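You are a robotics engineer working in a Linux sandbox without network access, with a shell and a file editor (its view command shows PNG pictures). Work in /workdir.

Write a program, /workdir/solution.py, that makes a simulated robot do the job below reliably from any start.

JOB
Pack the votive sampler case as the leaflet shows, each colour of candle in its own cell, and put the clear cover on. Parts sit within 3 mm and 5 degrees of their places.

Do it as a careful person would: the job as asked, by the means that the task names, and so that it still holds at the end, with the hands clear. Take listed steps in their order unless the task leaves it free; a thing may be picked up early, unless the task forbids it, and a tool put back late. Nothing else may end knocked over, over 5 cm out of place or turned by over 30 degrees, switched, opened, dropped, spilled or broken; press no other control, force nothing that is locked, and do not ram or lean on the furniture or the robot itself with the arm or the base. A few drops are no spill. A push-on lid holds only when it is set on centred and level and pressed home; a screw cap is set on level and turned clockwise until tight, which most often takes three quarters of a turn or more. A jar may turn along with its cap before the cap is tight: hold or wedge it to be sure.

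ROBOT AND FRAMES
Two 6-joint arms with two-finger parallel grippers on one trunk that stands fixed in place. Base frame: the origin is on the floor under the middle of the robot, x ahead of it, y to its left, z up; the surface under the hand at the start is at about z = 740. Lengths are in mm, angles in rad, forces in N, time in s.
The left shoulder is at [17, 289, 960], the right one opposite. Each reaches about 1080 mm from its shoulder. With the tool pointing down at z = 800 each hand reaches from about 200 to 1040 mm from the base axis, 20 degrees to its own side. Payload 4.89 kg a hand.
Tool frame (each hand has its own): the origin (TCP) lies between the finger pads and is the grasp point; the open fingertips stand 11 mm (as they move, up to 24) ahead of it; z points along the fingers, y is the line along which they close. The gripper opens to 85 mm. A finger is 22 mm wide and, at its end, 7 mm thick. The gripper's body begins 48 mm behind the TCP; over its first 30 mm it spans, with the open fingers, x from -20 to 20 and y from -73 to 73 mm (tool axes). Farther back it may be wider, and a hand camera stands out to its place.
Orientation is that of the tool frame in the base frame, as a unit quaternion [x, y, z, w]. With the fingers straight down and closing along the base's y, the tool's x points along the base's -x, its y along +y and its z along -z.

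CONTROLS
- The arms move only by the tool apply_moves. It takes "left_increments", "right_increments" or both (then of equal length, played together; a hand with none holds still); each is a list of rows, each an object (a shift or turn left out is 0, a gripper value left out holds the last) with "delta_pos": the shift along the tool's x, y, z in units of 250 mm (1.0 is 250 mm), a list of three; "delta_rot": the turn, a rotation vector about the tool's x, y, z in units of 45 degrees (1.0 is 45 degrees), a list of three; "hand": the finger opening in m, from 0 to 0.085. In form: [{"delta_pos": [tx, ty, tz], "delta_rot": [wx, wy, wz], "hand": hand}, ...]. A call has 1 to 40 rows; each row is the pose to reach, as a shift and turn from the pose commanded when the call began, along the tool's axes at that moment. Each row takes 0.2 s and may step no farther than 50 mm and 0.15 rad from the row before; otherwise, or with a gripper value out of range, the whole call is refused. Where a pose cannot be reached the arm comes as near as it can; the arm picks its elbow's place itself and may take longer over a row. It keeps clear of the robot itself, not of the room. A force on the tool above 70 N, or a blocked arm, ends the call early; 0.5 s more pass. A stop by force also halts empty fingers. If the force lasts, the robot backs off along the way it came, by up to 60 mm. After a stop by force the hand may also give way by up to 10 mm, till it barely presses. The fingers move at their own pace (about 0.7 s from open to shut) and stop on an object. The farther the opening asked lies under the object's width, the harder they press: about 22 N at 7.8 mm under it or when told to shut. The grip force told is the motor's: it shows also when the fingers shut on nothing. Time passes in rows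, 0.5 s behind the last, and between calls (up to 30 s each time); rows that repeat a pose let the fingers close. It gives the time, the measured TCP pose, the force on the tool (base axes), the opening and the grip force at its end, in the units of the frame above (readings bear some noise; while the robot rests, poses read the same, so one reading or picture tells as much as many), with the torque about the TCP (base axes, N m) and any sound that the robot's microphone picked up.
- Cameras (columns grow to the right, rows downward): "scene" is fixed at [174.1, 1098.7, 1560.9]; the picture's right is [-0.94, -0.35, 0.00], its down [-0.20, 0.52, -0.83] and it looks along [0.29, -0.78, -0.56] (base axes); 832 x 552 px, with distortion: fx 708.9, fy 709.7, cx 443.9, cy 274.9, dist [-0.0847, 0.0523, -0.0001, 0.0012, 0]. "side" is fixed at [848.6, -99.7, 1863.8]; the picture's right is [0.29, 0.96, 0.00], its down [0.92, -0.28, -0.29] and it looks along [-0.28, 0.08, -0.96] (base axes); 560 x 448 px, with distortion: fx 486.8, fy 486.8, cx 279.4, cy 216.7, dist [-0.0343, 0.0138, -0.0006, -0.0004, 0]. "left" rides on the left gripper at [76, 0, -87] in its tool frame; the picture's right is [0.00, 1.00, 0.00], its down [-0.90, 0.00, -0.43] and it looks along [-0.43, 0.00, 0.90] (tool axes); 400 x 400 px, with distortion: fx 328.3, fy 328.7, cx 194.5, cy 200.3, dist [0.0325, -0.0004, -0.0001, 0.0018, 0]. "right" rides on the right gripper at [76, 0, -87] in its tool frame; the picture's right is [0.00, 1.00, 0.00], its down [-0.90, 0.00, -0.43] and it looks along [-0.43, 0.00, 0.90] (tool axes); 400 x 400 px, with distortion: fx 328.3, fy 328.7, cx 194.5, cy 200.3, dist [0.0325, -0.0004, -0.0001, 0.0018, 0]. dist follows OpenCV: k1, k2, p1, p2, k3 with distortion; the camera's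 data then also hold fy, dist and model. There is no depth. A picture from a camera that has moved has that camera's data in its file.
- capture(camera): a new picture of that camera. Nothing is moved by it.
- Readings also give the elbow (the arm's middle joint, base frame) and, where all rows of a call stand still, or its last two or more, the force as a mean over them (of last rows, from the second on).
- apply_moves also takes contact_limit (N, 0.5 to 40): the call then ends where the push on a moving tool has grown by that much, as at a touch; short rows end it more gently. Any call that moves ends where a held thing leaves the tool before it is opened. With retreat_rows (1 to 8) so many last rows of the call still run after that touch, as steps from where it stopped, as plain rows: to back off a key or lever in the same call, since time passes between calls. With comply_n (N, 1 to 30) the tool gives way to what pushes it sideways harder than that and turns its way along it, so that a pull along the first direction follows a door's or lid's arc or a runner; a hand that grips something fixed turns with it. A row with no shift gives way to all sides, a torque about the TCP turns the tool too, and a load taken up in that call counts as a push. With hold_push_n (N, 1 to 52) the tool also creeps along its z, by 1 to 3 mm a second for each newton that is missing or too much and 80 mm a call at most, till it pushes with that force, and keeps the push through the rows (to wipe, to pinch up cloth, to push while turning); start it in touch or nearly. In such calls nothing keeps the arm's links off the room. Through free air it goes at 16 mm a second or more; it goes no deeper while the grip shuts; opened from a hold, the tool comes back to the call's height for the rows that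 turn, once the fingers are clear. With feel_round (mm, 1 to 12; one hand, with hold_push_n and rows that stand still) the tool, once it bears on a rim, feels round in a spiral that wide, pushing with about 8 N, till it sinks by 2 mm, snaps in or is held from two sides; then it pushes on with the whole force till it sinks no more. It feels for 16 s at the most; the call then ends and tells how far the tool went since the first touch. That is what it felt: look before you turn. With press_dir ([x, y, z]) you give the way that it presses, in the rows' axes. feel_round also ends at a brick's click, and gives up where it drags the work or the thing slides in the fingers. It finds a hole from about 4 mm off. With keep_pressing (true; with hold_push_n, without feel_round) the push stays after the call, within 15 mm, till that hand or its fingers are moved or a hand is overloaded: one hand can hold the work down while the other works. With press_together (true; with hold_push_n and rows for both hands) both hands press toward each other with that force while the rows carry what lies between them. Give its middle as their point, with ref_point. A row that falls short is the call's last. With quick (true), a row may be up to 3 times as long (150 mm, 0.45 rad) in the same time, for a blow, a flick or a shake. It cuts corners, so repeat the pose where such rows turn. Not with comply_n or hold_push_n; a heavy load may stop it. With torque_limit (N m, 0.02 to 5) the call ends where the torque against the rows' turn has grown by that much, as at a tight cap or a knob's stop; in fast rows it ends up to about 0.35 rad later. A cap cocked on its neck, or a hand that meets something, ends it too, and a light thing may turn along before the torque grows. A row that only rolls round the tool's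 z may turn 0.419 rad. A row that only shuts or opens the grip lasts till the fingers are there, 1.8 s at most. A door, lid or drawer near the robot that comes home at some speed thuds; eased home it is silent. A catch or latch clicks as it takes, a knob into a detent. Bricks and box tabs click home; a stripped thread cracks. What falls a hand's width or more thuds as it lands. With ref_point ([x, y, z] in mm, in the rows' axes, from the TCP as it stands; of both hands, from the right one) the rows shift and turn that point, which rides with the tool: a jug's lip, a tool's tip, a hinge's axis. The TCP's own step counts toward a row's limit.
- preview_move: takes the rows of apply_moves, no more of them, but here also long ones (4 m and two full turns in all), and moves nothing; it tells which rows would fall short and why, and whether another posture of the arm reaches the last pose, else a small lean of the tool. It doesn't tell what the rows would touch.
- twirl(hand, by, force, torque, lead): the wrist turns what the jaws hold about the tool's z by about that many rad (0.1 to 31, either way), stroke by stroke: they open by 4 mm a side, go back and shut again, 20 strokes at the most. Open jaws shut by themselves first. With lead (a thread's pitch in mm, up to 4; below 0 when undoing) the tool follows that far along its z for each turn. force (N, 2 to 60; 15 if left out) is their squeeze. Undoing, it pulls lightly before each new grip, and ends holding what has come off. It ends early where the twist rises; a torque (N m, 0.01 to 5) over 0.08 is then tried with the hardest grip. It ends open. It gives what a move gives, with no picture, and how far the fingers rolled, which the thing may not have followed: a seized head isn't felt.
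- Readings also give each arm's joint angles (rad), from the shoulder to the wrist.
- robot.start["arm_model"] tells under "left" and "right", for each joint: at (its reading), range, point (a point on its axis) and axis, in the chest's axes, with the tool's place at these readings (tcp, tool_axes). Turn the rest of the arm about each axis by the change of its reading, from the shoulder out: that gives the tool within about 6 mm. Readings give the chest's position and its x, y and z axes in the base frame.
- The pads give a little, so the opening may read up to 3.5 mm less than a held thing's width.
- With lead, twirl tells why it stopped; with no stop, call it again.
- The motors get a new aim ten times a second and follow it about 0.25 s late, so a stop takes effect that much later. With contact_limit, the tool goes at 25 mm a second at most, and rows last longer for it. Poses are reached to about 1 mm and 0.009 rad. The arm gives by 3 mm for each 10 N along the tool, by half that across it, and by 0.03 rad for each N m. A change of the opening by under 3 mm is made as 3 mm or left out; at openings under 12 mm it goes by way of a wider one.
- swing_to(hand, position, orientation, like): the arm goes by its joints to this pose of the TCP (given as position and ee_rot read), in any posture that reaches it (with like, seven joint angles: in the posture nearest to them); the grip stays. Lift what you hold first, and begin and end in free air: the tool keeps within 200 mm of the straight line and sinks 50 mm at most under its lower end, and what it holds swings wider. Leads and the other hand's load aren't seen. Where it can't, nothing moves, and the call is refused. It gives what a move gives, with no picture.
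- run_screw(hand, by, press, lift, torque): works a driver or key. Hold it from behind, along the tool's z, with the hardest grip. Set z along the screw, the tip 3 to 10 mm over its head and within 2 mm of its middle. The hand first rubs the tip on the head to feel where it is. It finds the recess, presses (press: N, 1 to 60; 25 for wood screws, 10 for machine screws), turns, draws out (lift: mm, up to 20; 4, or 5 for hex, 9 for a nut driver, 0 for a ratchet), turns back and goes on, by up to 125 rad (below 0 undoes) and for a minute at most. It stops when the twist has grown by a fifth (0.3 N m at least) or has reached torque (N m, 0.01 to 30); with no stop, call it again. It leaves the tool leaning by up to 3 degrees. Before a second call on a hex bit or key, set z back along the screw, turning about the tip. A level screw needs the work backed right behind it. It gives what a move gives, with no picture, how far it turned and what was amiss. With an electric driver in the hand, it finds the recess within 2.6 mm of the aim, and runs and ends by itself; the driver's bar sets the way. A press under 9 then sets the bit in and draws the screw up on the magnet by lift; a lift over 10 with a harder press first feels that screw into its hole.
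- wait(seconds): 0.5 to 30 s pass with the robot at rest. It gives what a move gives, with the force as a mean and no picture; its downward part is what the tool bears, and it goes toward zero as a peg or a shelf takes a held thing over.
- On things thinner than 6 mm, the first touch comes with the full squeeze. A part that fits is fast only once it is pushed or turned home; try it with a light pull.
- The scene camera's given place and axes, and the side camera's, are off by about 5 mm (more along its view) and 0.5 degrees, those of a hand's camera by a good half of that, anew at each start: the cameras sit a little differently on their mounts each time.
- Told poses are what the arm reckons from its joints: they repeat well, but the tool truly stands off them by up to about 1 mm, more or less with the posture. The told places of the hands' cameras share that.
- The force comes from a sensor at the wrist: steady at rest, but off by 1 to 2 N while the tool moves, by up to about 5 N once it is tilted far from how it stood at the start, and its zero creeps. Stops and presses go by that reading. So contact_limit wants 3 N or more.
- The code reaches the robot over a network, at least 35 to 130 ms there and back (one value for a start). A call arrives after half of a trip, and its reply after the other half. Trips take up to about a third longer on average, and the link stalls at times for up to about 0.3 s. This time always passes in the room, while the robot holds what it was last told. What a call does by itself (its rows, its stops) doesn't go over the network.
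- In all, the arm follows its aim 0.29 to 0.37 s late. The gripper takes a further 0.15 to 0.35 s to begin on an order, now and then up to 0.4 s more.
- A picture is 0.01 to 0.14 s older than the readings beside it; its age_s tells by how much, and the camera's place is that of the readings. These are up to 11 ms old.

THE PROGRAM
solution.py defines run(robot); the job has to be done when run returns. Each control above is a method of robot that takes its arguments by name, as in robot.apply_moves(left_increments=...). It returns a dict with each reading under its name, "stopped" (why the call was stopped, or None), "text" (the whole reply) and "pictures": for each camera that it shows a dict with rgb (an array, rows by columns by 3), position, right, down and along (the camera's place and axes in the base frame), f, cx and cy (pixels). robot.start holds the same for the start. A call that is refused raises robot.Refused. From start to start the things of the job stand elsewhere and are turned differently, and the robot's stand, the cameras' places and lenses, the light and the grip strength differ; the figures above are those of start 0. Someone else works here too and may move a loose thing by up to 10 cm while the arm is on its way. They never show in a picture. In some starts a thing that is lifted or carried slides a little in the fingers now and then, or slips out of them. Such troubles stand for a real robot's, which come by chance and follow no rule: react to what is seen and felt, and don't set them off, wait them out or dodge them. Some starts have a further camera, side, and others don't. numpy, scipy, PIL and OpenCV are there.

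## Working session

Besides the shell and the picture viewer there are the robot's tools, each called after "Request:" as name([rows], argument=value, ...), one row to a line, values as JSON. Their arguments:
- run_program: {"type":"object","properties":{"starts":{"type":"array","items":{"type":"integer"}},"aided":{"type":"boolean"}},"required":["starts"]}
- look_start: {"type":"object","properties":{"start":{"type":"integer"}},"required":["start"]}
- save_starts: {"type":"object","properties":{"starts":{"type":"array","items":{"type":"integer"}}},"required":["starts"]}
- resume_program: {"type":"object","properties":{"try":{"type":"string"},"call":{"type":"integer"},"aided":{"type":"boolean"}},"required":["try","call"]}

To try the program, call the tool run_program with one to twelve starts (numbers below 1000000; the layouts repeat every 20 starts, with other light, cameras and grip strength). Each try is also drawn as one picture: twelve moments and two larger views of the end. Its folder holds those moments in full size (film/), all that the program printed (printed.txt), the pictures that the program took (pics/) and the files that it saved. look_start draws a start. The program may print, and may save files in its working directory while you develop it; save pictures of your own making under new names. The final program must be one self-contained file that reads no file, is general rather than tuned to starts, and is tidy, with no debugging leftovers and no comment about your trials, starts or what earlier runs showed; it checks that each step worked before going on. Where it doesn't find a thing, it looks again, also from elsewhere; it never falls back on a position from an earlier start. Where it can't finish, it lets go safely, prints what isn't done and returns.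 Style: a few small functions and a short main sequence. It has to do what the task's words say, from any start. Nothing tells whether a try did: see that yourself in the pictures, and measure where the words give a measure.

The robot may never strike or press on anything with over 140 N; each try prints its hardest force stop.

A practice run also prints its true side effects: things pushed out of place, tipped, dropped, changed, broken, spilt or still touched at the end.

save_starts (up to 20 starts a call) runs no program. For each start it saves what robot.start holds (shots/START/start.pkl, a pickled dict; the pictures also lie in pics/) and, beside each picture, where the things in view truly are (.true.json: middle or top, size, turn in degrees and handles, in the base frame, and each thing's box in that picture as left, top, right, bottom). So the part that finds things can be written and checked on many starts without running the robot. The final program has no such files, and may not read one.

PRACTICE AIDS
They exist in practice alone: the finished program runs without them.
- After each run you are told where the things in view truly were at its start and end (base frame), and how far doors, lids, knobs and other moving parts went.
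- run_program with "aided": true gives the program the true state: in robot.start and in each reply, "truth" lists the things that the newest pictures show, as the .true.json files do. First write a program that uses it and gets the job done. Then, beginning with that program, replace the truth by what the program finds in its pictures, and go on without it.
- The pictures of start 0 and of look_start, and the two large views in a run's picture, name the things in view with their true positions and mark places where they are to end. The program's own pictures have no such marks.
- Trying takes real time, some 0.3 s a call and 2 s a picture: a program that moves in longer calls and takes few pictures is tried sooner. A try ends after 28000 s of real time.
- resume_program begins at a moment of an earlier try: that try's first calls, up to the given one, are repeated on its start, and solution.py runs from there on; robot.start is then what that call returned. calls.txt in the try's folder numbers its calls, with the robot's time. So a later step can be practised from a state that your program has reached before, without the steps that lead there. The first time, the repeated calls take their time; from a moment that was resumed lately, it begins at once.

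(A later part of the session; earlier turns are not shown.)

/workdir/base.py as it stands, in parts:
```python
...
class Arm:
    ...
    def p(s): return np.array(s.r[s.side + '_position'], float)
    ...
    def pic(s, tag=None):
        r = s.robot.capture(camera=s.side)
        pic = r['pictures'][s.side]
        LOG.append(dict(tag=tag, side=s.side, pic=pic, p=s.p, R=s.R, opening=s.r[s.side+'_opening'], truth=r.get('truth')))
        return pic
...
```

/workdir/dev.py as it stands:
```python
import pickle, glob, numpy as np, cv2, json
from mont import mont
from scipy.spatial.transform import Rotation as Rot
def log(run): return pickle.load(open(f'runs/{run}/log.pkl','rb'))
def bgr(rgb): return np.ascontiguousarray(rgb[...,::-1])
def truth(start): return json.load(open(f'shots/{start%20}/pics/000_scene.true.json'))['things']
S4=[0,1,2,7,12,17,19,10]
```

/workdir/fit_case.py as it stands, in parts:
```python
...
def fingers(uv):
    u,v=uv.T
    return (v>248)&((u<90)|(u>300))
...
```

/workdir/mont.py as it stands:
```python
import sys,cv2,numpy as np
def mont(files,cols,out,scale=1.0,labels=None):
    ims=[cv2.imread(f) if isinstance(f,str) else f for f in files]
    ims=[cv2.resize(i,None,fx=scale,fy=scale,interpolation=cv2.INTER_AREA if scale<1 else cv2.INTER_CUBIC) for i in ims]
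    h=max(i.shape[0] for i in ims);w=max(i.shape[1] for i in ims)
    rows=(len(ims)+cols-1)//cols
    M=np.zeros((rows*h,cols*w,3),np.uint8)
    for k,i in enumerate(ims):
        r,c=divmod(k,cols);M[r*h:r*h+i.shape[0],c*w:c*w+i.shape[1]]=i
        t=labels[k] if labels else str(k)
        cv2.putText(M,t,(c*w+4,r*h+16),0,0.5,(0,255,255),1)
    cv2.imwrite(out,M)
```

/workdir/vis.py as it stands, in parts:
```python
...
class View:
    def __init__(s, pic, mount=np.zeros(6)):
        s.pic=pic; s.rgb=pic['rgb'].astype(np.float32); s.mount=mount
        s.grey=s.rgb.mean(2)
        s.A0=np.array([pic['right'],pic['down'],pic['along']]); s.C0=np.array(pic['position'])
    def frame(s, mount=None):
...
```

```bash
cd /workdir; cat > p1_vision.py <<'E'
"""Packs the votive sampler case: dividers, glasses, candles, match jar, clear cover.

Lengths are in mm, angles in rad.  A pose is (x, y, z, yaw, pitch, roll) in the base frame,
z being the height of the part's underside.  Models are given in the part's own frame.
"""
from collections import namedtuple
from functools import cached_property

import cv2
import numpy as np
from scipy import ndimage
from scipy.spatial.transform import Rotation

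TABLE = 740.0
FLOOR = TABLE + 6                     # of the case, and of the dividers' rack
PITCH = 58.5                          # from cell to cell
LEAFLET = (('red', 'orange', 'yellow', 'green'),      # back row, seen from above
           ('blue', 'purple', 'white', 'jar'))        # front row

# Round parts: radius at the top and at the foot, height, and tint against the table (View.tint).
Round = namedtuple('Round', 'top foot height tint')
ROUNDS = {
    'glass': Round(23.0, 22.0, 40, (-.21, .27, .05)),
    'red': Round(18.5, 17.0, 46, (.88, .39, -.38)),
    'orange': Round(18.5, 17.0, 46, (.35, -.43, -.11)),
    'yellow': Round(18.5, 17.0, 46, (-.12, -.76, .16)),
    'green': Round(18.5, 17.0, 46, (-.81, -.24, -.25)),
    'blue': Round(18.5, 17.0, 46, (-.72, .90, -.12)),
    'purple': Round(18.5, 17.0, 46, (.22, 1.1, -.25)),
    'white': Round(18.5, 17.0, 46, (-.20, .20, .40)),
    'jar': Round(15.5, 20.5, 64, None),
}


# ---------------------------------------------------------------- geometry

def wrap(angle, period=2 * np.pi):
    return (angle + period / 2) % period - period / 2


def heading(yaw):
    return np.array([np.cos(yaw), np.sin(yaw), 0.0])


def pose(x, y, z=TABLE, yaw=0.0):
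    return np.array([x, y, z, yaw, 0.0, 0.0])


def axes(at):
    return Rotation.from_euler('ZYX', at[3:6]).as_matrix()


def place(points, at):
    """Points of a part's frame in the base frame."""
    return np.asarray(points, float) @ axes(at).T + at[:3]


def local(points, at):
    return (np.asarray(points, float) - at[:3]) @ axes(at)


def corners(xs, ys, zs):
    return np.array([(x, y, z) for x in xs for y in ys for z in zs], float)


def fingertip(opening):
    """How far the fingertips stand ahead of the TCP."""
    return np.interp(opening, (5, 20, 37, 46, 60, 85), (24, 24, 22.6, 21.4, 18.8, 11))


# ---------------------------------------------------------------- pictures

def sample(image, uv):
    uv = np.asarray(uv, np.float32)
    grid = uv.reshape(-1, uv.shape[-2], 2)
    values = cv2.remap(image, grid, None, cv2.INTER_LINEAR, borderMode=cv2.BORDER_CONSTANT)
    return values.reshape(uv.shape[:-1] + image.shape[2:])


def ramp(value, low, high):
    return np.clip((value - low) / (high - low), 0, 1).astype(np.float32)


class View:
    """A picture of a hand's camera, with the tool's pose and the correction of the camera's mount."""

    def __init__(self, picture, mount, tcp, tool, opening):
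        self.picture, self.mount = picture, mount
        self.tcp, self.tool, self.opening = tcp, tool, opening
        self.rgb = picture['rgb'].astype(np.float32)

    def frame(self, mount=None):
        """The camera's place and axes.  A mount is a shift (mm) and a turn (1/200 rad) in its own axes."""
        mount = self.mount if mount is None else mount
        told = np.array([self.picture[k] for k in ('right', 'down', 'along')])
        return self.picture['position'] + mount[:3] @ told, cv2.Rodrigues(mount[3:] / 200)[0] @ told

    @property
    def eye(self):
        return self.frame()[0]

    def project(self, points, mount=None):
        eye, turn = self.frame(mount)
        q = (np.asarray(points) - eye) @ turn.T
        x, y = (q[..., k] / np.maximum(q[..., 2], 1) for k in (0, 1))
        k1, k2, p1, p2, _ = self.picture['dist']
        r = np.minimum(x * x + y * y, 2)
        g = 1 + k1 * r + k2 * r * r
        u = x * g + 2 * p1 * x * y + p2 * (r + 2 * x * x)
        v = y * g + 2 * p2 * x * y + p1 * (r + 2 * y * y)
        return np.stack([self.picture['cx'] + self.picture['f'] * u, self.picture['cy'] + self.picture['fy'] * v], -1)

    def hide(self, points, margin=7):
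        """Takes the hull of these points out of the usable part of the picture."""
        hull = cv2.convexHull(np.clip(self.project(points), -3000, 3000).astype(np.int32))
        cv2.fillConvexPoly(self.clear, hull, 0)
        cv2.polylines(self.clear, [hull], True, 0, margin)

    @cached_property
    def clear(self):
        """1 where the picture shows the room, 0 at its border and on the fingers."""
        self.clear = np.pad(np.ones(np.subtract(self.rgb.shape[:2], 6), np.float32), 3)
        gap, tip = self.opening / 2, fingertip(self.opening)
        pad = corners((-11, 11), (gap, gap + 8), (tip - 38, tip))
        link = np.vstack([corners((-8, 8), (gap + 8,), (tip - 12,)), corners((-14, 14), (gap + 6, gap + 26), (tip - 42,))])
        for part in (pad, link):
            for side in (1, -1):
                self.hide(self.tcp + (part * (1, side, 1)) @ self.tool.T)
        return self.clear

    @cached_property
    def tint(self):
        """Log red/green, log blue/green and log brightness, each less that of the table top."""
        log = np.log(cv2.GaussianBlur(self.rgb, (0, 0), .8) + 6)
        tint = np.dstack([log[..., 0] - log[..., 1], log[..., 2] - log[..., 1], log.mean(2)])
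        wood = (tint[..., 0] > .1) & (tint[..., 0] < .5) & (tint[..., 1] < -.22) & (tint[..., 1] > -.6)
        if wood.sum() < 2000:
            return tint - np.float32((.29, -.36, 4.6))
        wood &= tint[..., 2] > np.percentile(tint[wood, 2], 90) - .6
        return tint - np.median(tint[wood], 0)

    def likeness(self, kind):
        """How much each pixel looks like a part of this kind, from 0 to 1."""
        red, blue, light = np.moveaxis(self.tint, 2, 0)
        if kind == 'case':
            return ramp(light, -.25, -.6) * ramp(red, -.3, -.15)
        if kind == 'rack':
            return ramp(light, -.1, -.4) * ramp(blue - red, .6, .9)
        if kind == 'knob':
            around = cv2.blur(light, (61, 61))
            return ramp(light - around, -.1, -.35) * ramp(red, -.15, -.05) * ramp(red, .6, .4)
        if kind == 'leaflet':
            return ramp(light, -.2, .1) * ramp(blue - red, .35, .5)
        if kind == 'jar':
            detail = np.abs(light - cv2.GaussianBlur(light, (0, 0), 2))
            return ramp(cv2.GaussianBlur(detail, (0, 0), 2), .015, .04) * ramp(np.hypot(red, blue), .65, .45)
        want = np.float32(ROUNDS[kind].tint)
        size = np.hypot(*want[:2])
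        along = (red * want[0] + blue * want[1]) / size ** 2
        across = np.abs(red * want[1] - blue * want[0]) / size
        darkest = .15 if kind == 'white' else want[2] - .4
        return (ramp(along, .3, .7) * ramp(along, 2.4, 1.8) * ramp(across, .12 + .25 * size, .06 + .12 * size)
                * ramp(light, darkest - .2, darkest))


# ---------------------------------------------------------------- finding things roughly

def ground(view, step):
    """A grid of points (rows along y, columns along x) over the table top in front of the camera."""
    height = view.eye[2] - TABLE
    ahead = view.eye + view.frame()[1][2] * (1, 1, 0) * height
    x, y = (np.arange(c - .9 * height, c + .9 * height, step) for c in ahead[:2])
    return np.dstack([*np.meshgrid(x, y), np.zeros((len(y), len(x)))])


def spot_rounds(view, kind, foot=TABLE):
    """Places (score, x, y) where the picture shows an upright round part: its colour within, none round it."""
    shape, step = ROUNDS[kind], (view.eye[2] - TABLE) / 120
    like, grid = view.likeness(kind) * view.clear, ground(view, step)
    radius = max(shape.top, shape.foot)
    heights = (14, 26, 38) if kind == 'jar' else (2, shape.height / 2, shape.height)
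    layers = [sample(like, view.project(grid + (0, 0, foot + h))) for h in heights]
    within = np.mean([cv2.GaussianBlur(layer, (0, 0), .42 * radius / step) for layer in layers], 0)
    peaks = (within == ndimage.maximum_filter(within, int(radius / step) * 2 + 1)) & (within > .35)
    ring = np.array([heading(a) for a in np.arange(18) * np.pi / 9])
    found = []
    for point, score in zip(grid[peaks], within[peaks]):
        facing = ring @ (view.eye - point) > 0
        rim = point + ring * (radius + 9) + np.outer(np.where(facing, foot, foot + shape.height), (0, 0, 1))
        uv = view.project(rim)
        around = np.sort(sample(like, uv) + .7 * (1 - sample(view.clear, uv)))[-6:].mean()
        found.append((score - around, *point[:2]))
    return sorted(found, reverse=True)


def spot_box(view, kind, half, z, band, near=None):
    """The best place (score, pose) for a level rectangle: the kind's colour inside its edge, none outside."""
    step = min(band / 3, (view.eye[2] - z) / 100)
    grid = ground(view, step) + (0, 0, z)
    uv = view.project(grid)
    like = (sample(view.likeness(kind), uv) - .5) * sample(view.clear, uv)
    n = int((np.hypot(*half) + band) / step)
    x, y = np.meshgrid(*[np.arange(-n, n + 1) * step] * 2)
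    allowed = 1 if near is None else np.linalg.norm(grid[..., :2] - near[:2], axis=2) < 130
    best = (-1, None)
    for yaw in np.arange(0, np.pi, min(.15, .4 * band / half[0])):
        c, s = np.cos(yaw), np.sin(yaw)
        depth = np.minimum(half[0] - abs(c * x + s * y), half[1] - abs(c * y - s * x))
        inner, outer = (depth > 0) & (depth < band), (depth < 0) & (depth > -band)
        kernel = (inner / inner.sum() - outer / outer.sum()).astype(np.float32)
        score = cv2.filter2D(like, -1, kernel, borderType=cv2.BORDER_CONSTANT) * allowed
        i = np.unravel_index(score.argmax(), score.shape)
        if score[i] > best[0]:
            best = (score[i], pose(*grid[i][:2], TABLE, yaw))
    return best
E
cat >> dev.py <<'E'
np.set_printoptions(precision=2,suppress=True,linewidth=200)
def mkview(e,mount=None):
    import p1_vision as V
    return V.View(e['pic'],np.zeros(6) if mount is None else mount,e['p'],e['R'],e['opening'])
E
cat > t_det.py <<'E'
from dev import *
from p1_vision import *
import time
ims=[]
for s in S4:
    T=truth(s); vs=[mkview(e) for e in log(f'004_start{s}') if e['tag']=='survey']
    t0=time.time(); out=[]
    for kind in ROUNDS:
        c=sorted([f for v in vs for f in spot_rounds(v,kind)],reverse=True); keep=[]
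        for f in c:
            if f[0]>.12 and all(np.hypot(f[1]-k[1],f[2]-k[2])>30 for k in keep): keep.append(f)
        def err(f): 
            d=min(np.hypot(f[1]-t['centre'][0],f[2]-t['centre'][1]) for t in T); return '%d'%d if d<20 else '@%d,%d'%f[1:]
        out.append(kind+' '+' '.join('%.2f/%s'%(f[0],err(f)) for f in keep[:11 if kind=='glass' else 3]))
    print(s,' | '.join(out),'%.1f'%(time.time()-t0))
    for kind,half,z,band in(('case',(122,63),774,14),('rack',(126,52),746,14),('knob',(20,7),830,7)):
        r=sorted([spot_box(v,kind,half,z,band) for v in vs],key=lambda r:-r[0])
        print('   ',kind,' '.join('%.2f(%d,%d,%d)'%(a,p[0],p[1],np.degrees(p[3])) for a,p in r[:4]), (T[0]['centre'],T[0]['yaw']) if kind=='case' else '')
l=log('005_start0')
for e in l[19:]:
    v=mkview(e,np.array([-3.1,2.3,-2.5,-.3,-.4,1.])); im=bgr(v.pic['rgb'] if 0 else e['pic']['rgb']).copy(); im[v.clear<.5,1]=160; ims.append(im[200:])
mont(ims,3,'v/a.png')
E
OMP_NUM_THREADS=1 python3 t_det.py
```

```text
0 glass 0.96/2 0.96/@641,382 0.96/3 0.96/1 0.96/4 0.95/2 0.92/@712,-362 0.70/3 0.30/@740,161 0.13/@866,-260 0.13/@891,-661 | red 0.91/2 | orange 0.91/6 | yellow 0.92/4 | green 0.93/4 | blue 0.94/4 0.41/@744,370 0.37/@747,161 | purple 0.95/@461,-327 | white 0.96/@712,-362 0.73/4 0.50/@645,386 | jar 0.89/@663,-24 0.87/@666,35 0.86/@663,-81 0.8
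    case 0.55(622,-23,89) 0.50(613,-36,89) 0.46(605,-21,89) 0.20(657,-184,15) ([609.0, -27.0, 757.0], -90.0)
    rack 0.40(785,266,89) 0.30(782,298,91) 0.26(780,267,94) 0.21(736,270,89) 
    knob 0.73(502,66,88) 0.72(758,-32,104) 0.67(761,-37,80) 0.63(912,-342,0) 
1 glass 0.97/7 0.97/7 0.96/6 0.96/6 0.95/6 0.92/@731,-299 0.85/@555,177 0.61/9 0.35/@824,-451 0.32/@720,222 0.19/@719,433 | red 0.93/0 | orange 0.81/7 | yellow 0.93/2 | green 0.93/1 | blue 0.40/@726,426 0.39/@722,238 0.14/1 | purple 0.95/@514,-267 | white 0.98/7 0.96/@731,-299 0.92/6 | jar 0.94/@824,-451 0.65/@1096,20 0.57/@603,-579 0.6
    case 0.52(460,9,170) 0.22(478,-7,170) 0.19(746,123,152) 0.19(1022,639,26) ([468.0, 1.0, 757.0], -8.0)
    rack 0.44(765,325,89) 0.43(764,324,91) 0.23(842,256,0) 0.20(973,89,28) 
    knob 0.75(749,-43,96) 0.74(954,-29,0) 0.69(744,-28,0) 0.61(937,-533,88) 
2 glass 0.97/0 0.97/2 0.96/2 0.96/@591,404 0.96/2 0.95/1 0.95/2 0.91/@495,-388 0.30/@800,425 0.13/@857,-210 | red 0.90/1 | orange 0.94/2 | yellow 0.94/3 | green 0.92/1 | blue 0.95/1 0.44/@749,410 0.42/@805,213 | purple 0.94/@399,-384 | white 0.93/@495,-388 0.86/2 0.70/5 | jar 0.93/@793,-341 0.66/@582,-68 0.65/@1086,14 0.6
    case 0.33(495,-89,173) 0.32(521,-118,170) 0.29(785,329,107) 0.27(503,-144,173) ([512.0, -113.0, 757.0], -8.0)
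    rack 0.40(817,326,109) 0.35(815,332,106) 0.25(723,256,0) 0.20(912,257,5) 
    knob 0.73(953,-30,0) 0.72(767,11,96) 0.67(599,-237,0) 0.65(757,22,0) 
7 glass 0.97/3 0.97/@768,240 0.96/3 0.96/4 0.96/2 0.96/1 0.96/2 0.90/@701,-443 0.13/@961,-250 | red 0.92/1 | orange 0.94/1 | yellow 0.95/1 | green 0.93/5 | blue 0.96/1 0.42/@872,427 | purple 0.94/@804,-386 | white 0.99/@768,236 0.96/@697,-443 0.96/4 | jar 0.89/@770,95 0.89/@767,31 0.86/@767,-25 0.3
    case 0.50(716,31,92) 0.45(711,15,86) 0.45(712,36,89) 0.25(1037,-394,92) ([712.0, 33.0, 757.0], 88.0)
    rack 0.41(937,338,101) 0.21(749,-161,25) 0.20(760,639,25) 0.20(996,-159,25) 
    knob 0.73(728,196,0) 0.70(665,-59,0) 0.62(943,-47,64) 0.61(747,-219,0) 
12 glass 0.97/3 0.97/4 0.96/@514,191 0.96/5 0.96/1 0.94/2 0.92/@464,-330 0.52/@684,186 0.43/2 0.29/@684,391 0.17/@816,-252 | red 0.91/4 | orange 0.93/2 | yellow 0.94/6 | green 0.34/7 | blue 0.96/5 0.45/@684,199 0.36/@681,391 | purple 0.95/@620,-499 | white 0.97/@511,191 0.96/@464,-330 0.93/6 | jar 0.79/@322,-277 0.71/@528,-74 0.63/@1038,26 0.9
    case 0.51(430,-14,149) 0.28(1148,66,63) 0.19(721,295,89) 0.18(735,635,23) ([428.0, -15.0, 757.0], 151.0)
    rack 0.41(727,287,89) 0.35(724,278,89) 0.22(806,214,0) 0.20(998,-675,155) 
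    knob 0.86(704,-37,96) 0.76(700,-35,88) 0.63(522,-399,144) 0.61(706,-40,96) 
17 glass 0.97/2 0.97/2 0.96/3 0.96/@733,498 0.96/1 0.96/2 0.95/5 0.90/@678,-448 0.21/@757,221 | red 0.82/8 | orange 0.89/4 | yellow 0.94/1 | green 0.93/0 | blue 0.95/4 0.36/@775,424 0.32/@754,236 | purple 0.95/@683,-345 | white 0.98/7 0.96/@675,-448 0.69/1 | jar 0.89/@664,0 0.76/@697,-118 0.60/@611,-583 0.3
    case 0.48(540,0,0) 0.32(555,0,0) 0.32(553,-15,2) 0.29(978,-337,0) ([551.0, -1.0, 757.0], 1.0)
    rack 0.41(806,326,84) 0.37(802,320,84) 0.20(745,-160,25) 0.20(674,256,178) 
    knob 0.70(500,-39,0) 0.68(636,20,0) 0.65(846,36,96) 0.61(611,-370,0) 
19 glass 0.97/5 0.97/5 0.97/4 0.96/7 0.96/7 0.96/4 0.91/@807,-396 0.61/@846,533 0.19/@824,216 | red 0.88/6 | orange 0.61/6 | yellow 0.95/2 | green 0.94/5 | blue 0.95/4 0.38/@825,426 | purple 0.95/@780,-282 | white 0.99/4 0.94/@807,-396 0.49/15 | jar 0.84/@695,-441 0.61/@615,-584 0.53/@615,92 0.3
    case 0.56(562,38,173) 0.34(563,37,173) 0.32(618,69,84) 0.25(1045,298,89) ([556.0, 40.0, 757.0], -7.0)
    rack 0.45(869,320,89) 0.41(869,316,89) 0.27(867,323,94) 0.21(753,251,178) 
    knob 0.65(841,17,88) 0.64(634,-59,176) 0.63(505,86,176) 0.63(1026,225,88) 
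10 glass 0.97/2 0.96/@832,447 0.96/3 0.96/1 0.96/0 0.96/2 0.95/2 0.92/@799,-306 0.16/@888,-662 | red 0.93/4 | orange 0.93/2 | yellow 0.91/6 | green 0.93/7 | blue 0.80/8 0.40/@772,376 0.36/@775,168 | purple 0.95/@569,-278 | white 0.94/@792,-303 0.76/6 0.52/5 | jar 0.87/@739,-218 0.81/@595,-47 0.55/@810,6 0.4
    case 0.51(492,4,152) 0.29(506,-12,152) 0.25(778,278,89) 0.24(993,-443,92) ([494.0, 2.0, 757.0], 152.0)
    rack 0.42(814,274,89) 0.32(812,265,89) 0.24(809,272,94) 0.20(995,-161,25) 
    knob 0.70(768,7,0) 0.69(779,-3,88) 0.68(594,-21,152) 0.59(978,-579,88) 
```

View /workdir/v/a.png

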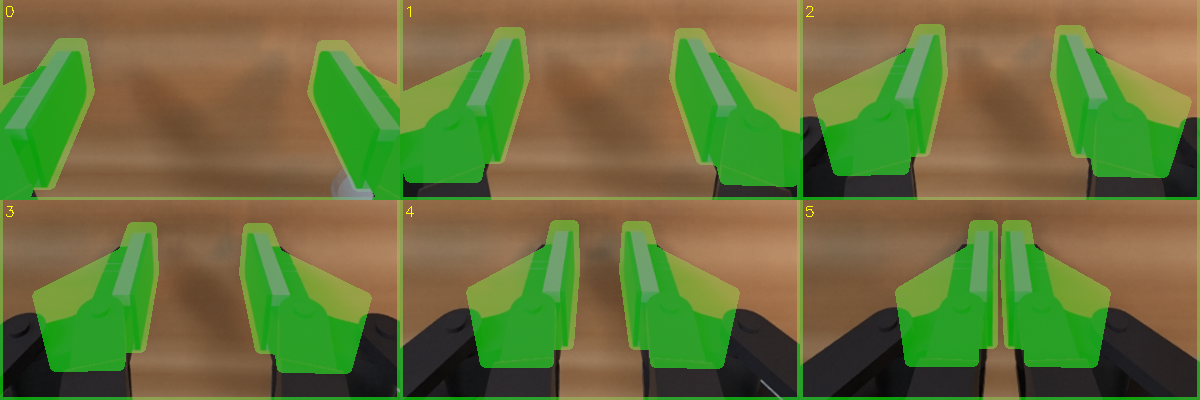

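```bash
cd /workdir && ls && cat base.py && cat dev.py && cat mont.py
```

```text
base.py
col.py
dev.py
fit_case.py
geo.py
mont.py
p1_vision.py
pics
runs
shots
solution.py
start0
t_det.py
v
vis.py
import numpy as np, cv2, pickle
from scipy.spatial.transform import Rotation as Rot

def down(yaw=0.0, tilt=0.0):
    return (Rot.from_euler('z', yaw) * Rot.from_euler('y', np.pi - tilt)).as_matrix()
def wrap(a, period=2*np.pi): return (a + period/2) % period - period/2
class Arm:
    def __init__(s, robot, side):
        s.robot, s.side, s.r = robot, side, robot.start
        s.base = np.array([60, 420 if side == 'left' else -420.])
        s.yaw, s.tilt = 0., 0.
    @property
    def p(s): return np.array(s.r[s.side + '_position'], float)
    @property
    def R(s): return Rot.from_quat(s.r[s.side + '_ee_rot']).as_matrix()
    def azimuth(s, p):
        d = np.array(p[:2]) - s.base
        return np.arctan2(d[1], d[0]) + np.arcsin(134/np.hypot(*d)) * (1 if s.side == 'left' else -1)
    def go(s, p=None, yaw=None, tilt=None, hand=None, step=45, hold=1, **kw):
        p0, R0 = s.p, s.R
        p = p0 if p is None else np.array(p, float)
        if yaw is None: yaw = s.yaw
        else: a = s.azimuth(p); yaw = a + np.clip(wrap(yaw - a), -2.95, 2.95)
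        tilt = s.tilt if tilt is None else tilt
        n = int(max(1, np.ceil(np.linalg.norm(p-p0) / step), np.ceil(np.hypot(yaw-s.yaw, tilt-s.tilt) / 0.135)))
        poses = [(p0 + (p-p0)*k/n, down(s.yaw+(yaw-s.yaw)*k/n, s.tilt+(tilt-s.tilt)*k/n)) for k in list(range(1, n + 1)) + [n] * hold]
        s.yaw, s.tilt = yaw, tilt
        while poses:
            part, poses = poses[:40], poses[40:]
            p0, R0 = s.p, s.R
            rows = [dict(delta_pos=list(R0.T@(q-p0)/250), delta_rot=list(Rot.from_matrix(R0.T@Q).as_rotvec()/(np.pi/4))) for q, Q in part]
            if hand is not None:
                for r in rows: r['hand'] = hand / 1000
            s.r = s.robot.apply_moves(**{s.side + '_increments': rows}, **kw)
        return s.r
    def pic(s, tag=None):
        r = s.robot.capture(camera=s.side)
        pic = r['pictures'][s.side]
        LOG.append(dict(tag=tag, side=s.side, pic=pic, p=s.p, R=s.R, opening=s.r[s.side+'_opening'], truth=r.get('truth')))
        return pic
LOG = []
import pickle, glob, numpy as np, cv2, json
from mont import mont
from scipy.spatial.transform import Rotation as Rot
def log(run): return pickle.load(open(f'runs/{run}/log.pkl','rb'))
def bgr(rgb): return np.ascontiguousarray(rgb[...,::-1])
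def truth(start): return json.load(open(f'shots/{start%20}/pics/000_scene.true.json'))['things']
S4=[0,1,2,7,12,17,19,10]
np.set_printoptions(precision=2,suppress=True,linewidth=200)
def mkview(e,mount=None):
    import p1_vision as V
    return V.View(e['pic'],np.zeros(6) if mount is None else mount,e['p'],e['R'],e['opening'])
import sys,cv2,numpy as np
def mont(files,cols,out,scale=1.0,labels=None):
    ims=[cv2.imread(f) if isinstance(f,str) else f for f in files]
    ims=[cv2.resize(i,None,fx=scale,fy=scale,interpolation=cv2.INTER_AREA if scale<1 else cv2.INTER_CUBIC) for i in ims]
    h=max(i.shape[0] for i in ims);w=max(i.shape[1] for i in ims)
    rows=(len(ims)+cols-1)//cols
    M=np.zeros((rows*h,cols*w,3),np.uint8)
    for k,i in enumerate(ims):
        r,c=divmod(k,cols);M[r*h:r*h+i.shape[0],c*w:c*w+i.shape[1]]=i
        t=labels[k] if labels else str(k)
        cv2.putText(M,t,(c*w+4,r*h+16),0,0.5,(0,255,255),1)
    cv2.imwrite(out,M)
```

```bash
cd /workdir && cat p1_vision.py && cat vis.py && cat fit_case.py && cat t_det.py
```

```text
"""Packs the votive sampler case: dividers, glasses, candles, match jar, clear cover.

Lengths are in mm, angles in rad.  A pose is (x, y, z, yaw, pitch, roll) in the base frame,
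z being the height of the part's underside.  Models are given in the part's own frame.
"""
from collections import namedtuple
from functools import cached_property

import cv2
import numpy as np
from scipy import ndimage
from scipy.spatial.transform import Rotation

TABLE = 740.0
FLOOR = TABLE + 6                     # of the case, and of the dividers' rack
PITCH = 58.5                          # from cell to cell
LEAFLET = (('red', 'orange', 'yellow', 'green'),      # back row, seen from above
           ('blue', 'purple', 'white', 'jar'))        # front row

# Round parts: radius at the top and at the foot, height, and tint against the table (View.tint).
Round = namedtuple('Round', 'top foot height tint')
ROUNDS = {
    'glass': Round(23.0, 22.0, 40, (-.21, .27, .05)),
    'red': Round(18.5, 17.0, 46, (.88, .39, -.38)),
    'orange': Round(18.5, 17.0, 46, (.35, -.43, -.11)),
    'yellow': Round(18.5, 17.0, 46, (-.12, -.76, .16)),
    'green': Round(18.5, 17.0, 46, (-.81, -.24, -.25)),
    'blue': Round(18.5, 17.0, 46, (-.72, .90, -.12)),
    'purple': Round(18.5, 17.0, 46, (.22, 1.1, -.25)),
    'white': Round(18.5, 17.0, 46, (-.20, .20, .40)),
    'jar': Round(15.5, 20.5, 64, None),
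}


# ---------------------------------------------------------------- geometry

def wrap(angle, period=2 * np.pi):
    return (angle + period / 2) % period - period / 2


def heading(yaw):
    return np.array([np.cos(yaw), np.sin(yaw), 0.0])


def pose(x, y, z=TABLE, yaw=0.0):
    return np.array([x, y, z, yaw, 0.0, 0.0])


def axes(at):
    return Rotation.from_euler('ZYX', at[3:6]).as_matrix()


def place(points, at):
    """Points of a part's frame in the base frame."""
    return np.asarray(points, float) @ axes(at).T + at[:3]


def local(points, at):
    return (np.asarray(points, float) - at[:3]) @ axes(at)


def corners(xs, ys, zs):
    return np.array([(x, y, z) for x in xs for y in ys for z in zs], float)


def fingertip(opening):
    """How far the fingertips stand ahead of the TCP."""
    return np.interp(opening, (5, 20, 37, 46, 60, 85), (24, 24, 22.6, 21.4, 18.8, 11))


# ---------------------------------------------------------------- pictures

def sample(image, uv):
    uv = np.asarray(uv, np.float32)
    grid = uv.reshape(-1, uv.shape[-2], 2)
    values = cv2.remap(image, grid, None, cv2.INTER_LINEAR, borderMode=cv2.BORDER_CONSTANT)
    return values.reshape(uv.shape[:-1] + image.shape[2:])


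def ramp(value, low, high):
    return np.clip((value - low) / (high - low), 0, 1).astype(np.float32)


class View:
    """A picture of a hand's camera, with the tool's pose and the correction of the camera's mount."""

    def __init__(self, picture, mount, tcp, tool, opening):
        self.picture, self.mount = picture, mount
        self.tcp, self.tool, self.opening = tcp, tool, opening
        self.rgb = picture['rgb'].astype(np.float32)

    def frame(self, mount=None):
        """The camera's place and axes.  A mount is a shift (mm) and a turn (1/200 rad) in its own axes."""
        mount = self.mount if mount is None else mount
        told = np.array([self.picture[k] for k in ('right', 'down', 'along')])
        return self.picture['position'] + mount[:3] @ told, cv2.Rodrigues(mount[3:] / 200)[0] @ told

    @property
    def eye(self):
        return self.frame()[0]

    def project(self, points, mount=None):
        eye, turn = self.frame(mount)
        q = (np.asarray(points) - eye) @ turn.T
        x, y = (q[..., k] / np.maximum(q[..., 2], 1) for k in (0, 1))
        k1, k2, p1, p2, _ = self.picture['dist']
        r = np.minimum(x * x + y * y, 2)
        g = 1 + k1 * r + k2 * r * r
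        u = x * g + 2 * p1 * x * y + p2 * (r + 2 * x * x)
        v = y * g + 2 * p2 * x * y + p1 * (r + 2 * y * y)
        return np.stack([self.picture['cx'] + self.picture['f'] * u, self.picture['cy'] + self.picture['fy'] * v], -1)

    def hide(self, points, margin=7):
        """Takes the hull of these points out of the usable part of the picture."""
        hull = cv2.convexHull(np.clip(self.project(points), -3000, 3000).astype(np.int32))
        cv2.fillConvexPoly(self.clear, hull, 0)
        cv2.polylines(self.clear, [hull], True, 0, margin)

    @cached_property
    def clear(self):
        """1 where the picture shows the room, 0 at its border and on the fingers."""
        self.clear = np.pad(np.ones(np.subtract(self.rgb.shape[:2], 6), np.float32), 3)
        gap, tip = self.opening / 2, fingertip(self.opening)
        pad = corners((-11, 11), (gap, gap + 8), (tip - 38, tip))
        link = np.vstack([corners((-8, 8), (gap + 8,), (tip - 12,)), corners((-14, 14), (gap + 6, gap + 26), (tip - 42,))])
        for part in (pad, link):
            for side in (1, -1):
                self.hide(self.tcp + (part * (1, side, 1)) @ self.tool.T)
        return self.clear

    @cached_property
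    def tint(self):
        """Log red/green, log blue/green and log brightness, each less that of the table top."""
        log = np.log(cv2.GaussianBlur(self.rgb, (0, 0), .8) + 6)
        tint = np.dstack([log[..., 0] - log[..., 1], log[..., 2] - log[..., 1], log.mean(2)])
        wood = (tint[..., 0] > .1) & (tint[..., 0] < .5) & (tint[..., 1] < -.22) & (tint[..., 1] > -.6)
        if wood.sum() < 2000:
            return tint - np.float32((.29, -.36, 4.6))
        wood &= tint[..., 2] > np.percentile(tint[wood, 2], 90) - .6
        return tint - np.median(tint[wood], 0)

    def likeness(self, kind):
        """How much each pixel looks like a part of this kind, from 0 to 1."""
        red, blue, light = np.moveaxis(self.tint, 2, 0)
        if kind == 'case':
            return ramp(light, -.25, -.6) * ramp(red, -.3, -.15)
        if kind == 'rack':
            return ramp(light, -.1, -.4) * ramp(blue - red, .6, .9)
        if kind == 'knob':
            around = cv2.blur(light, (61, 61))
            return ramp(light - around, -.1, -.35) * ramp(red, -.15, -.05) * ramp(red, .6, .4)
        if kind == 'leaflet':
            return ramp(light, -.2, .1) * ramp(blue - red, .35, .5)
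        if kind == 'jar':
            detail = np.abs(light - cv2.GaussianBlur(light, (0, 0), 2))
            return ramp(cv2.GaussianBlur(detail, (0, 0), 2), .015, .04) * ramp(np.hypot(red, blue), .65, .45)
        want = np.float32(ROUNDS[kind].tint)
        size = np.hypot(*want[:2])
        along = (red * want[0] + blue * want[1]) / size ** 2
        across = np.abs(red * want[1] - blue * want[0]) / size
        darkest = .15 if kind == 'white' else want[2] - .4
        return (ramp(along, .3, .7) * ramp(along, 2.4, 1.8) * ramp(across, .12 + .25 * size, .06 + .12 * size)
                * ramp(light, darkest - .2, darkest))


# ---------------------------------------------------------------- finding things roughly

def ground(view, step):
    """A grid of points (rows along y, columns along x) over the table top in front of the camera."""
    height = view.eye[2] - TABLE
    ahead = view.eye + view.frame()[1][2] * (1, 1, 0) * height
    x, y = (np.arange(c - .9 * height, c + .9 * height, step) for c in ahead[:2])
    return np.dstack([*np.meshgrid(x, y), np.zeros((len(y), len(x)))])


def spot_rounds(view, kind, foot=TABLE):
    """Places (score, x, y) where the picture shows an upright round part: its colour within, none round it."""
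    shape, step = ROUNDS[kind], (view.eye[2] - TABLE) / 120
    like, grid = view.likeness(kind) * view.clear, ground(view, step)
    radius = max(shape.top, shape.foot)
    heights = (14, 26, 38) if kind == 'jar' else (2, shape.height / 2, shape.height)
    layers = [sample(like, view.project(grid + (0, 0, foot + h))) for h in heights]
    within = np.mean([cv2.GaussianBlur(layer, (0, 0), .42 * radius / step) for layer in layers], 0)
    peaks = (within == ndimage.maximum_filter(within, int(radius / step) * 2 + 1)) & (within > .35)
    ring = np.array([heading(a) for a in np.arange(18) * np.pi / 9])
    found = []
    for point, score in zip(grid[peaks], within[peaks]):
        facing = ring @ (view.eye - point) > 0
        rim = point + ring * (radius + 9) + np.outer(np.where(facing, foot, foot + shape.height), (0, 0, 1))
        uv = view.project(rim)
        around = np.sort(sample(like, uv) + .7 * (1 - sample(view.clear, uv)))[-6:].mean()
        found.append((score - around, *point[:2]))
    return sorted(found, reverse=True)


def spot_box(view, kind, half, z, band, near=None):
    """The best place (score, pose) for a level rectangle: the kind's colour inside its edge, none outside."""
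    step = min(band / 3, (view.eye[2] - z) / 100)
    grid = ground(view, step) + (0, 0, z)
    uv = view.project(grid)
    like = (sample(view.likeness(kind), uv) - .5) * sample(view.clear, uv)
    n = int((np.hypot(*half) + band) / step)
    x, y = np.meshgrid(*[np.arange(-n, n + 1) * step] * 2)
    allowed = 1 if near is None else np.linalg.norm(grid[..., :2] - near[:2], axis=2) < 130
    best = (-1, None)
    for yaw in np.arange(0, np.pi, min(.15, .4 * band / half[0])):
        c, s = np.cos(yaw), np.sin(yaw)
        depth = np.minimum(half[0] - abs(c * x + s * y), half[1] - abs(c * y - s * x))
        inner, outer = (depth > 0) & (depth < band), (depth < 0) & (depth > -band)
        kernel = (inner / inner.sum() - outer / outer.sum()).astype(np.float32)
        score = cv2.filter2D(like, -1, kernel, borderType=cv2.BORDER_CONSTANT) * allowed
        i = np.unravel_index(score.argmax(), score.shape)
        if score[i] > best[0]:
            best = (score[i], pose(*grid[i][:2], TABLE, yaw))
    return best
import numpy as np, cv2
from scipy.spatial.transform import Rotation as Rot
from scipy.optimize import least_squares
from scipy import ndimage as ndi
TABLE=740.
class View:
    def __init__(s, pic, mount=np.zeros(6)):
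        s.pic=pic; s.rgb=pic['rgb'].astype(np.float32); s.mount=mount
        s.grey=s.rgb.mean(2)
        s.A0=np.array([pic['right'],pic['down'],pic['along']]); s.C0=np.array(pic['position'])
    def frame(s, mount=None):
        m=s.mount if mount is None else mount
        return s.C0+s.A0.T@m[:3], cv2.Rodrigues(m[3:6]/200)[0]@s.A0
    def project(s,P,mount=None):
        C,A=s.frame(mount); q=(np.asarray(P)-C)@A.T
        x,y=q[...,0]/q[...,2],q[...,1]/q[...,2]
        k1,k2,p1,p2,_=s.pic['dist']; r=x*x+y*y; g=1+k1*r+k2*r*r
        return np.stack([s.pic['cx']+s.pic['f']*(x*g+2*p1*x*y+p2*(r+2*x*x)), s.pic['cy']+s.pic['fy']*(y*g+p1*(r+2*y*y)+2*p2*x*y)],-1)
    def lift(s,uv,z):
        K=np.array([[s.pic['f'],0,s.pic['cx']],[0,s.pic['fy'],s.pic['cy']],[0,0,1]])
        n=cv2.undistortPoints(np.array(uv,float).reshape(-1,1,2),K,np.array(s.pic['dist'])).reshape(-1,2)
        C,A=s.frame(); d=np.c_[n,np.ones(len(n))]@A
        return C+d*((z-C[2])/d[:,2])[:,None]
    def ortho(s,c,size,res,z,yaw=0):
        gx=(np.arange(int(size[0]/res))+.5)*res-size[0]/2; gy=size[1]/2-(np.arange(int(size[1]/res))+.5)*res
        X,Y=np.meshgrid(gx,gy)
        P=place(np.stack([X,Y,X*0+z-TABLE],-1),[*c,yaw])
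        uv=s.project(P).astype(np.float32)
        return cv2.remap(s.pic['rgb'],uv[...,0],uv[...,1],cv2.INTER_CUBIC)
def place(P,pose):
    c,s=np.cos(pose[2]),np.sin(pose[2])
    return np.asarray(P)@np.array([[c,s,0],[-s,c,0],[0,0,1]])+[pose[0],pose[1],TABLE]
def sample(img,uv):
    return cv2.remap(img,uv[...,0].astype(np.float32),uv[...,1].astype(np.float32),cv2.INTER_LINEAR,borderMode=cv2.BORDER_REPLICATE)
def edges(img,uv,n,reach):
    t=np.arange(-reach-2,reach+2.1,.5)
    tan=n[:,::-1]*[1,-1]
    prof=sum(sample(img,uv[:,None]+t[:,None]*n[:,None]+k*tan[:,None]) for k in(-1,0,1))/3
    g=ndi.gaussian_filter1d(prof,1.6,axis=1,order=1)*2
    i=g[:,4:-4].argmax(1)+4; r=np.arange(len(uv))
    a,b,c=g[r,i-1],g[r,i],g[r,i+1]
    off=t[i]+.25*np.clip((a-c)/np.minimum(a-2*b+c,-1e-6),-2,2)
    return uv+off[:,None]*n,b
def rect(hx,hy,z,step=5,inset=4):
    P,N=[],[]
    for sg in(-1,1):
        for x in np.arange(-hx+inset,hx-inset+.1,step): P.append((x,sg*hy,z));N.append((0,sg,0))
        for y in np.arange(-hy+inset,hy-inset+.1,step): P.append((sg*hx,y,z));N.append((sg,0,0))
    return np.array(P,float),np.array(N,float)
from dev import *
from vis import *
import sys
def fingers(uv):
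    u,v=uv.T
    return (v>248)&((u<90)|(u>300))
G0=np.array([126.5,67.5,121,62,116.5,57.5,0.,0.])
def model(G):
    parts=[rect(126.5,67.5,0),rect(126.5,67.5,4),rect(121,62,34),rect(116.5,57.5,34,inset=6)]
    P=np.vstack([a[0] for a in parts]);N=np.vstack([a[1] for a in parts]);kind=np.concatenate([[k]*len(a[0]) for k,a in enumerate(parts)])
    D=G-G0
    d=np.array([[D[0],D[1],0],[D[0],D[1],0],[D[2],D[3],0],[D[4],D[5],0]])[kind]
    return P+N*d,N,kind
def measure(v,pose,mount,G,reach):
    P,N,kind=model(G)
    W=place(P,pose); uv=v.project(W,mount)
    T=np.c_[-N[:,1],N[:,0],N[:,2]]
    t=v.project(place(P+T,pose),mount)-uv; n=t[:,::-1]*[1,-1]; n/=np.linalg.norm(n,axis=1)[:,None]
    n*=np.sign(((v.project(place(P+N,pose),mount)-uv)*n).sum(1))[:,None]
    C=v.frame(mount)[0]; Nw=place(P+N,pose)-W
    ang=((W-C)*Nw).sum(1)/(C[2]-W[:,2])
    ok=np.array([ang[j]>=ang[(N==N[j]).all(1)].max()-1e-6 for j in range(len(P))])
    if reach<3 and INNER: ok|=kind==3
    ok&=(uv>5).all(1)&(uv<394).all(1)&~fingers(uv)
    q,s=edges(v.rgb[...,0]-v.rgb[...,2] if reach>3 or CH else v.rgb[...,0],uv[ok],n[ok],reach)
    good=s>2
    return np.where(ok)[0][good],q[good],n[ok][good]
def solve(views,pose,G,free_geo,free_tab=False):
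    x=np.r_[pose,np.zeros(6),G,0]
    sc=np.r_[1e3,1e3,1e3,[3]*3,[1.2]*3,([3]*6 if free_geo else [1e-3]*6),BIAS,BIAS,1 if free_tab else 1e-3]
    x0=x.copy()
    for reach in(14,6,4,2,1.5):
        ms=[measure(v,x[:3],x[3:9],x[9:17],reach) for v in views]
        kind=model(G)[2]
        def res(x,split=False):
            P=place(model(x[9:17])[0],x[:3])+[0,0,x[17]]
            r=[((v.project(P[i],x[3:9])-q)*n).sum(1)+np.where(kind[i]==3,x[16],x[15]) for v,(i,q,n) in zip(views,ms)]
            return r if split else np.r_[np.concatenate(r),(x-x0)/sc*.3]
        for it in range(5):
            r=res(x); J=np.stack([(res(x+1e-4*e)-r)/1e-4 for e in np.eye(len(x))],1)
            w=1/(1+(r/(reach*.2))**2); w[-len(x):]=1
            x=x-np.linalg.solve(J.T@(J*w[:,None]),J.T@(w*r))
    return x,res(x,True),ms
INNER=0;CH=0;BIAS=1e-3
if __name__=='__main__':
  np.set_printoptions(precision=2,suppress=True,linewidth=200)
  for INNER,CH in((1,0),(0,1)):
   for s in S4:
    l=log(f'004_start{s}');t=truth(s)[0]
    for side in['left','right']:
        views=[View(e['pic']) for e in l if e['tag']=='case' and e['side']==side]
        pose=np.r_[t['centre'][:2],np.radians(t['yaw'])]
        x,r,ms=solve(views,pose,G0,True)
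        print(s,side[0],np.r_[x[:2]-pose[:2],np.degrees(x[2]-pose[2])],x[3:9],x[10:15],np.array([np.median(np.abs(k))*1.48 for k in r]))
from dev import *
from p1_vision import *
import time
ims=[]
for s in S4:
    T=truth(s); vs=[mkview(e) for e in log(f'004_start{s}') if e['tag']=='survey']
    t0=time.time(); out=[]
    for kind in ROUNDS:
        c=sorted([f for v in vs for f in spot_rounds(v,kind)],reverse=True); keep=[]
        for f in c:
            if f[0]>.12 and all(np.hypot(f[1]-k[1],f[2]-k[2])>30 for k in keep): keep.append(f)
        def err(f): 
            d=min(np.hypot(f[1]-t['centre'][0],f[2]-t['centre'][1]) for t in T); return '%d'%d if d<20 else '@%d,%d'%f[1:]
        out.append(kind+' '+' '.join('%.2f/%s'%(f[0],err(f)) for f in keep[:11 if kind=='glass' else 3]))
    print(s,' | '.join(out),'%.1f'%(time.time()-t0))
    for kind,half,z,band in(('case',(122,63),774,14),('rack',(126,52),746,14),('knob',(20,7),830,7)):
        r=sorted([spot_box(v,kind,half,z,band) for v in vs],key=lambda r:-r[0])
        print('   ',kind,' '.join('%.2f(%d,%d,%d)'%(a,p[0],p[1],np.degrees(p[3])) for a,p in r[:4]), (T[0]['centre'],T[0]['yaw']) if kind=='case' else '')
l=log('005_start0')
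for e in l[19:]:
    v=mkview(e,np.array([-3.1,2.3,-2.5,-.3,-.4,1.])); im=bgr(v.pic['rgb'] if 0 else e['pic']['rgb']).copy(); im[v.clear<.5,1]=160; ims.append(im[200:])
mont(ims,3,'v/a.png')
```

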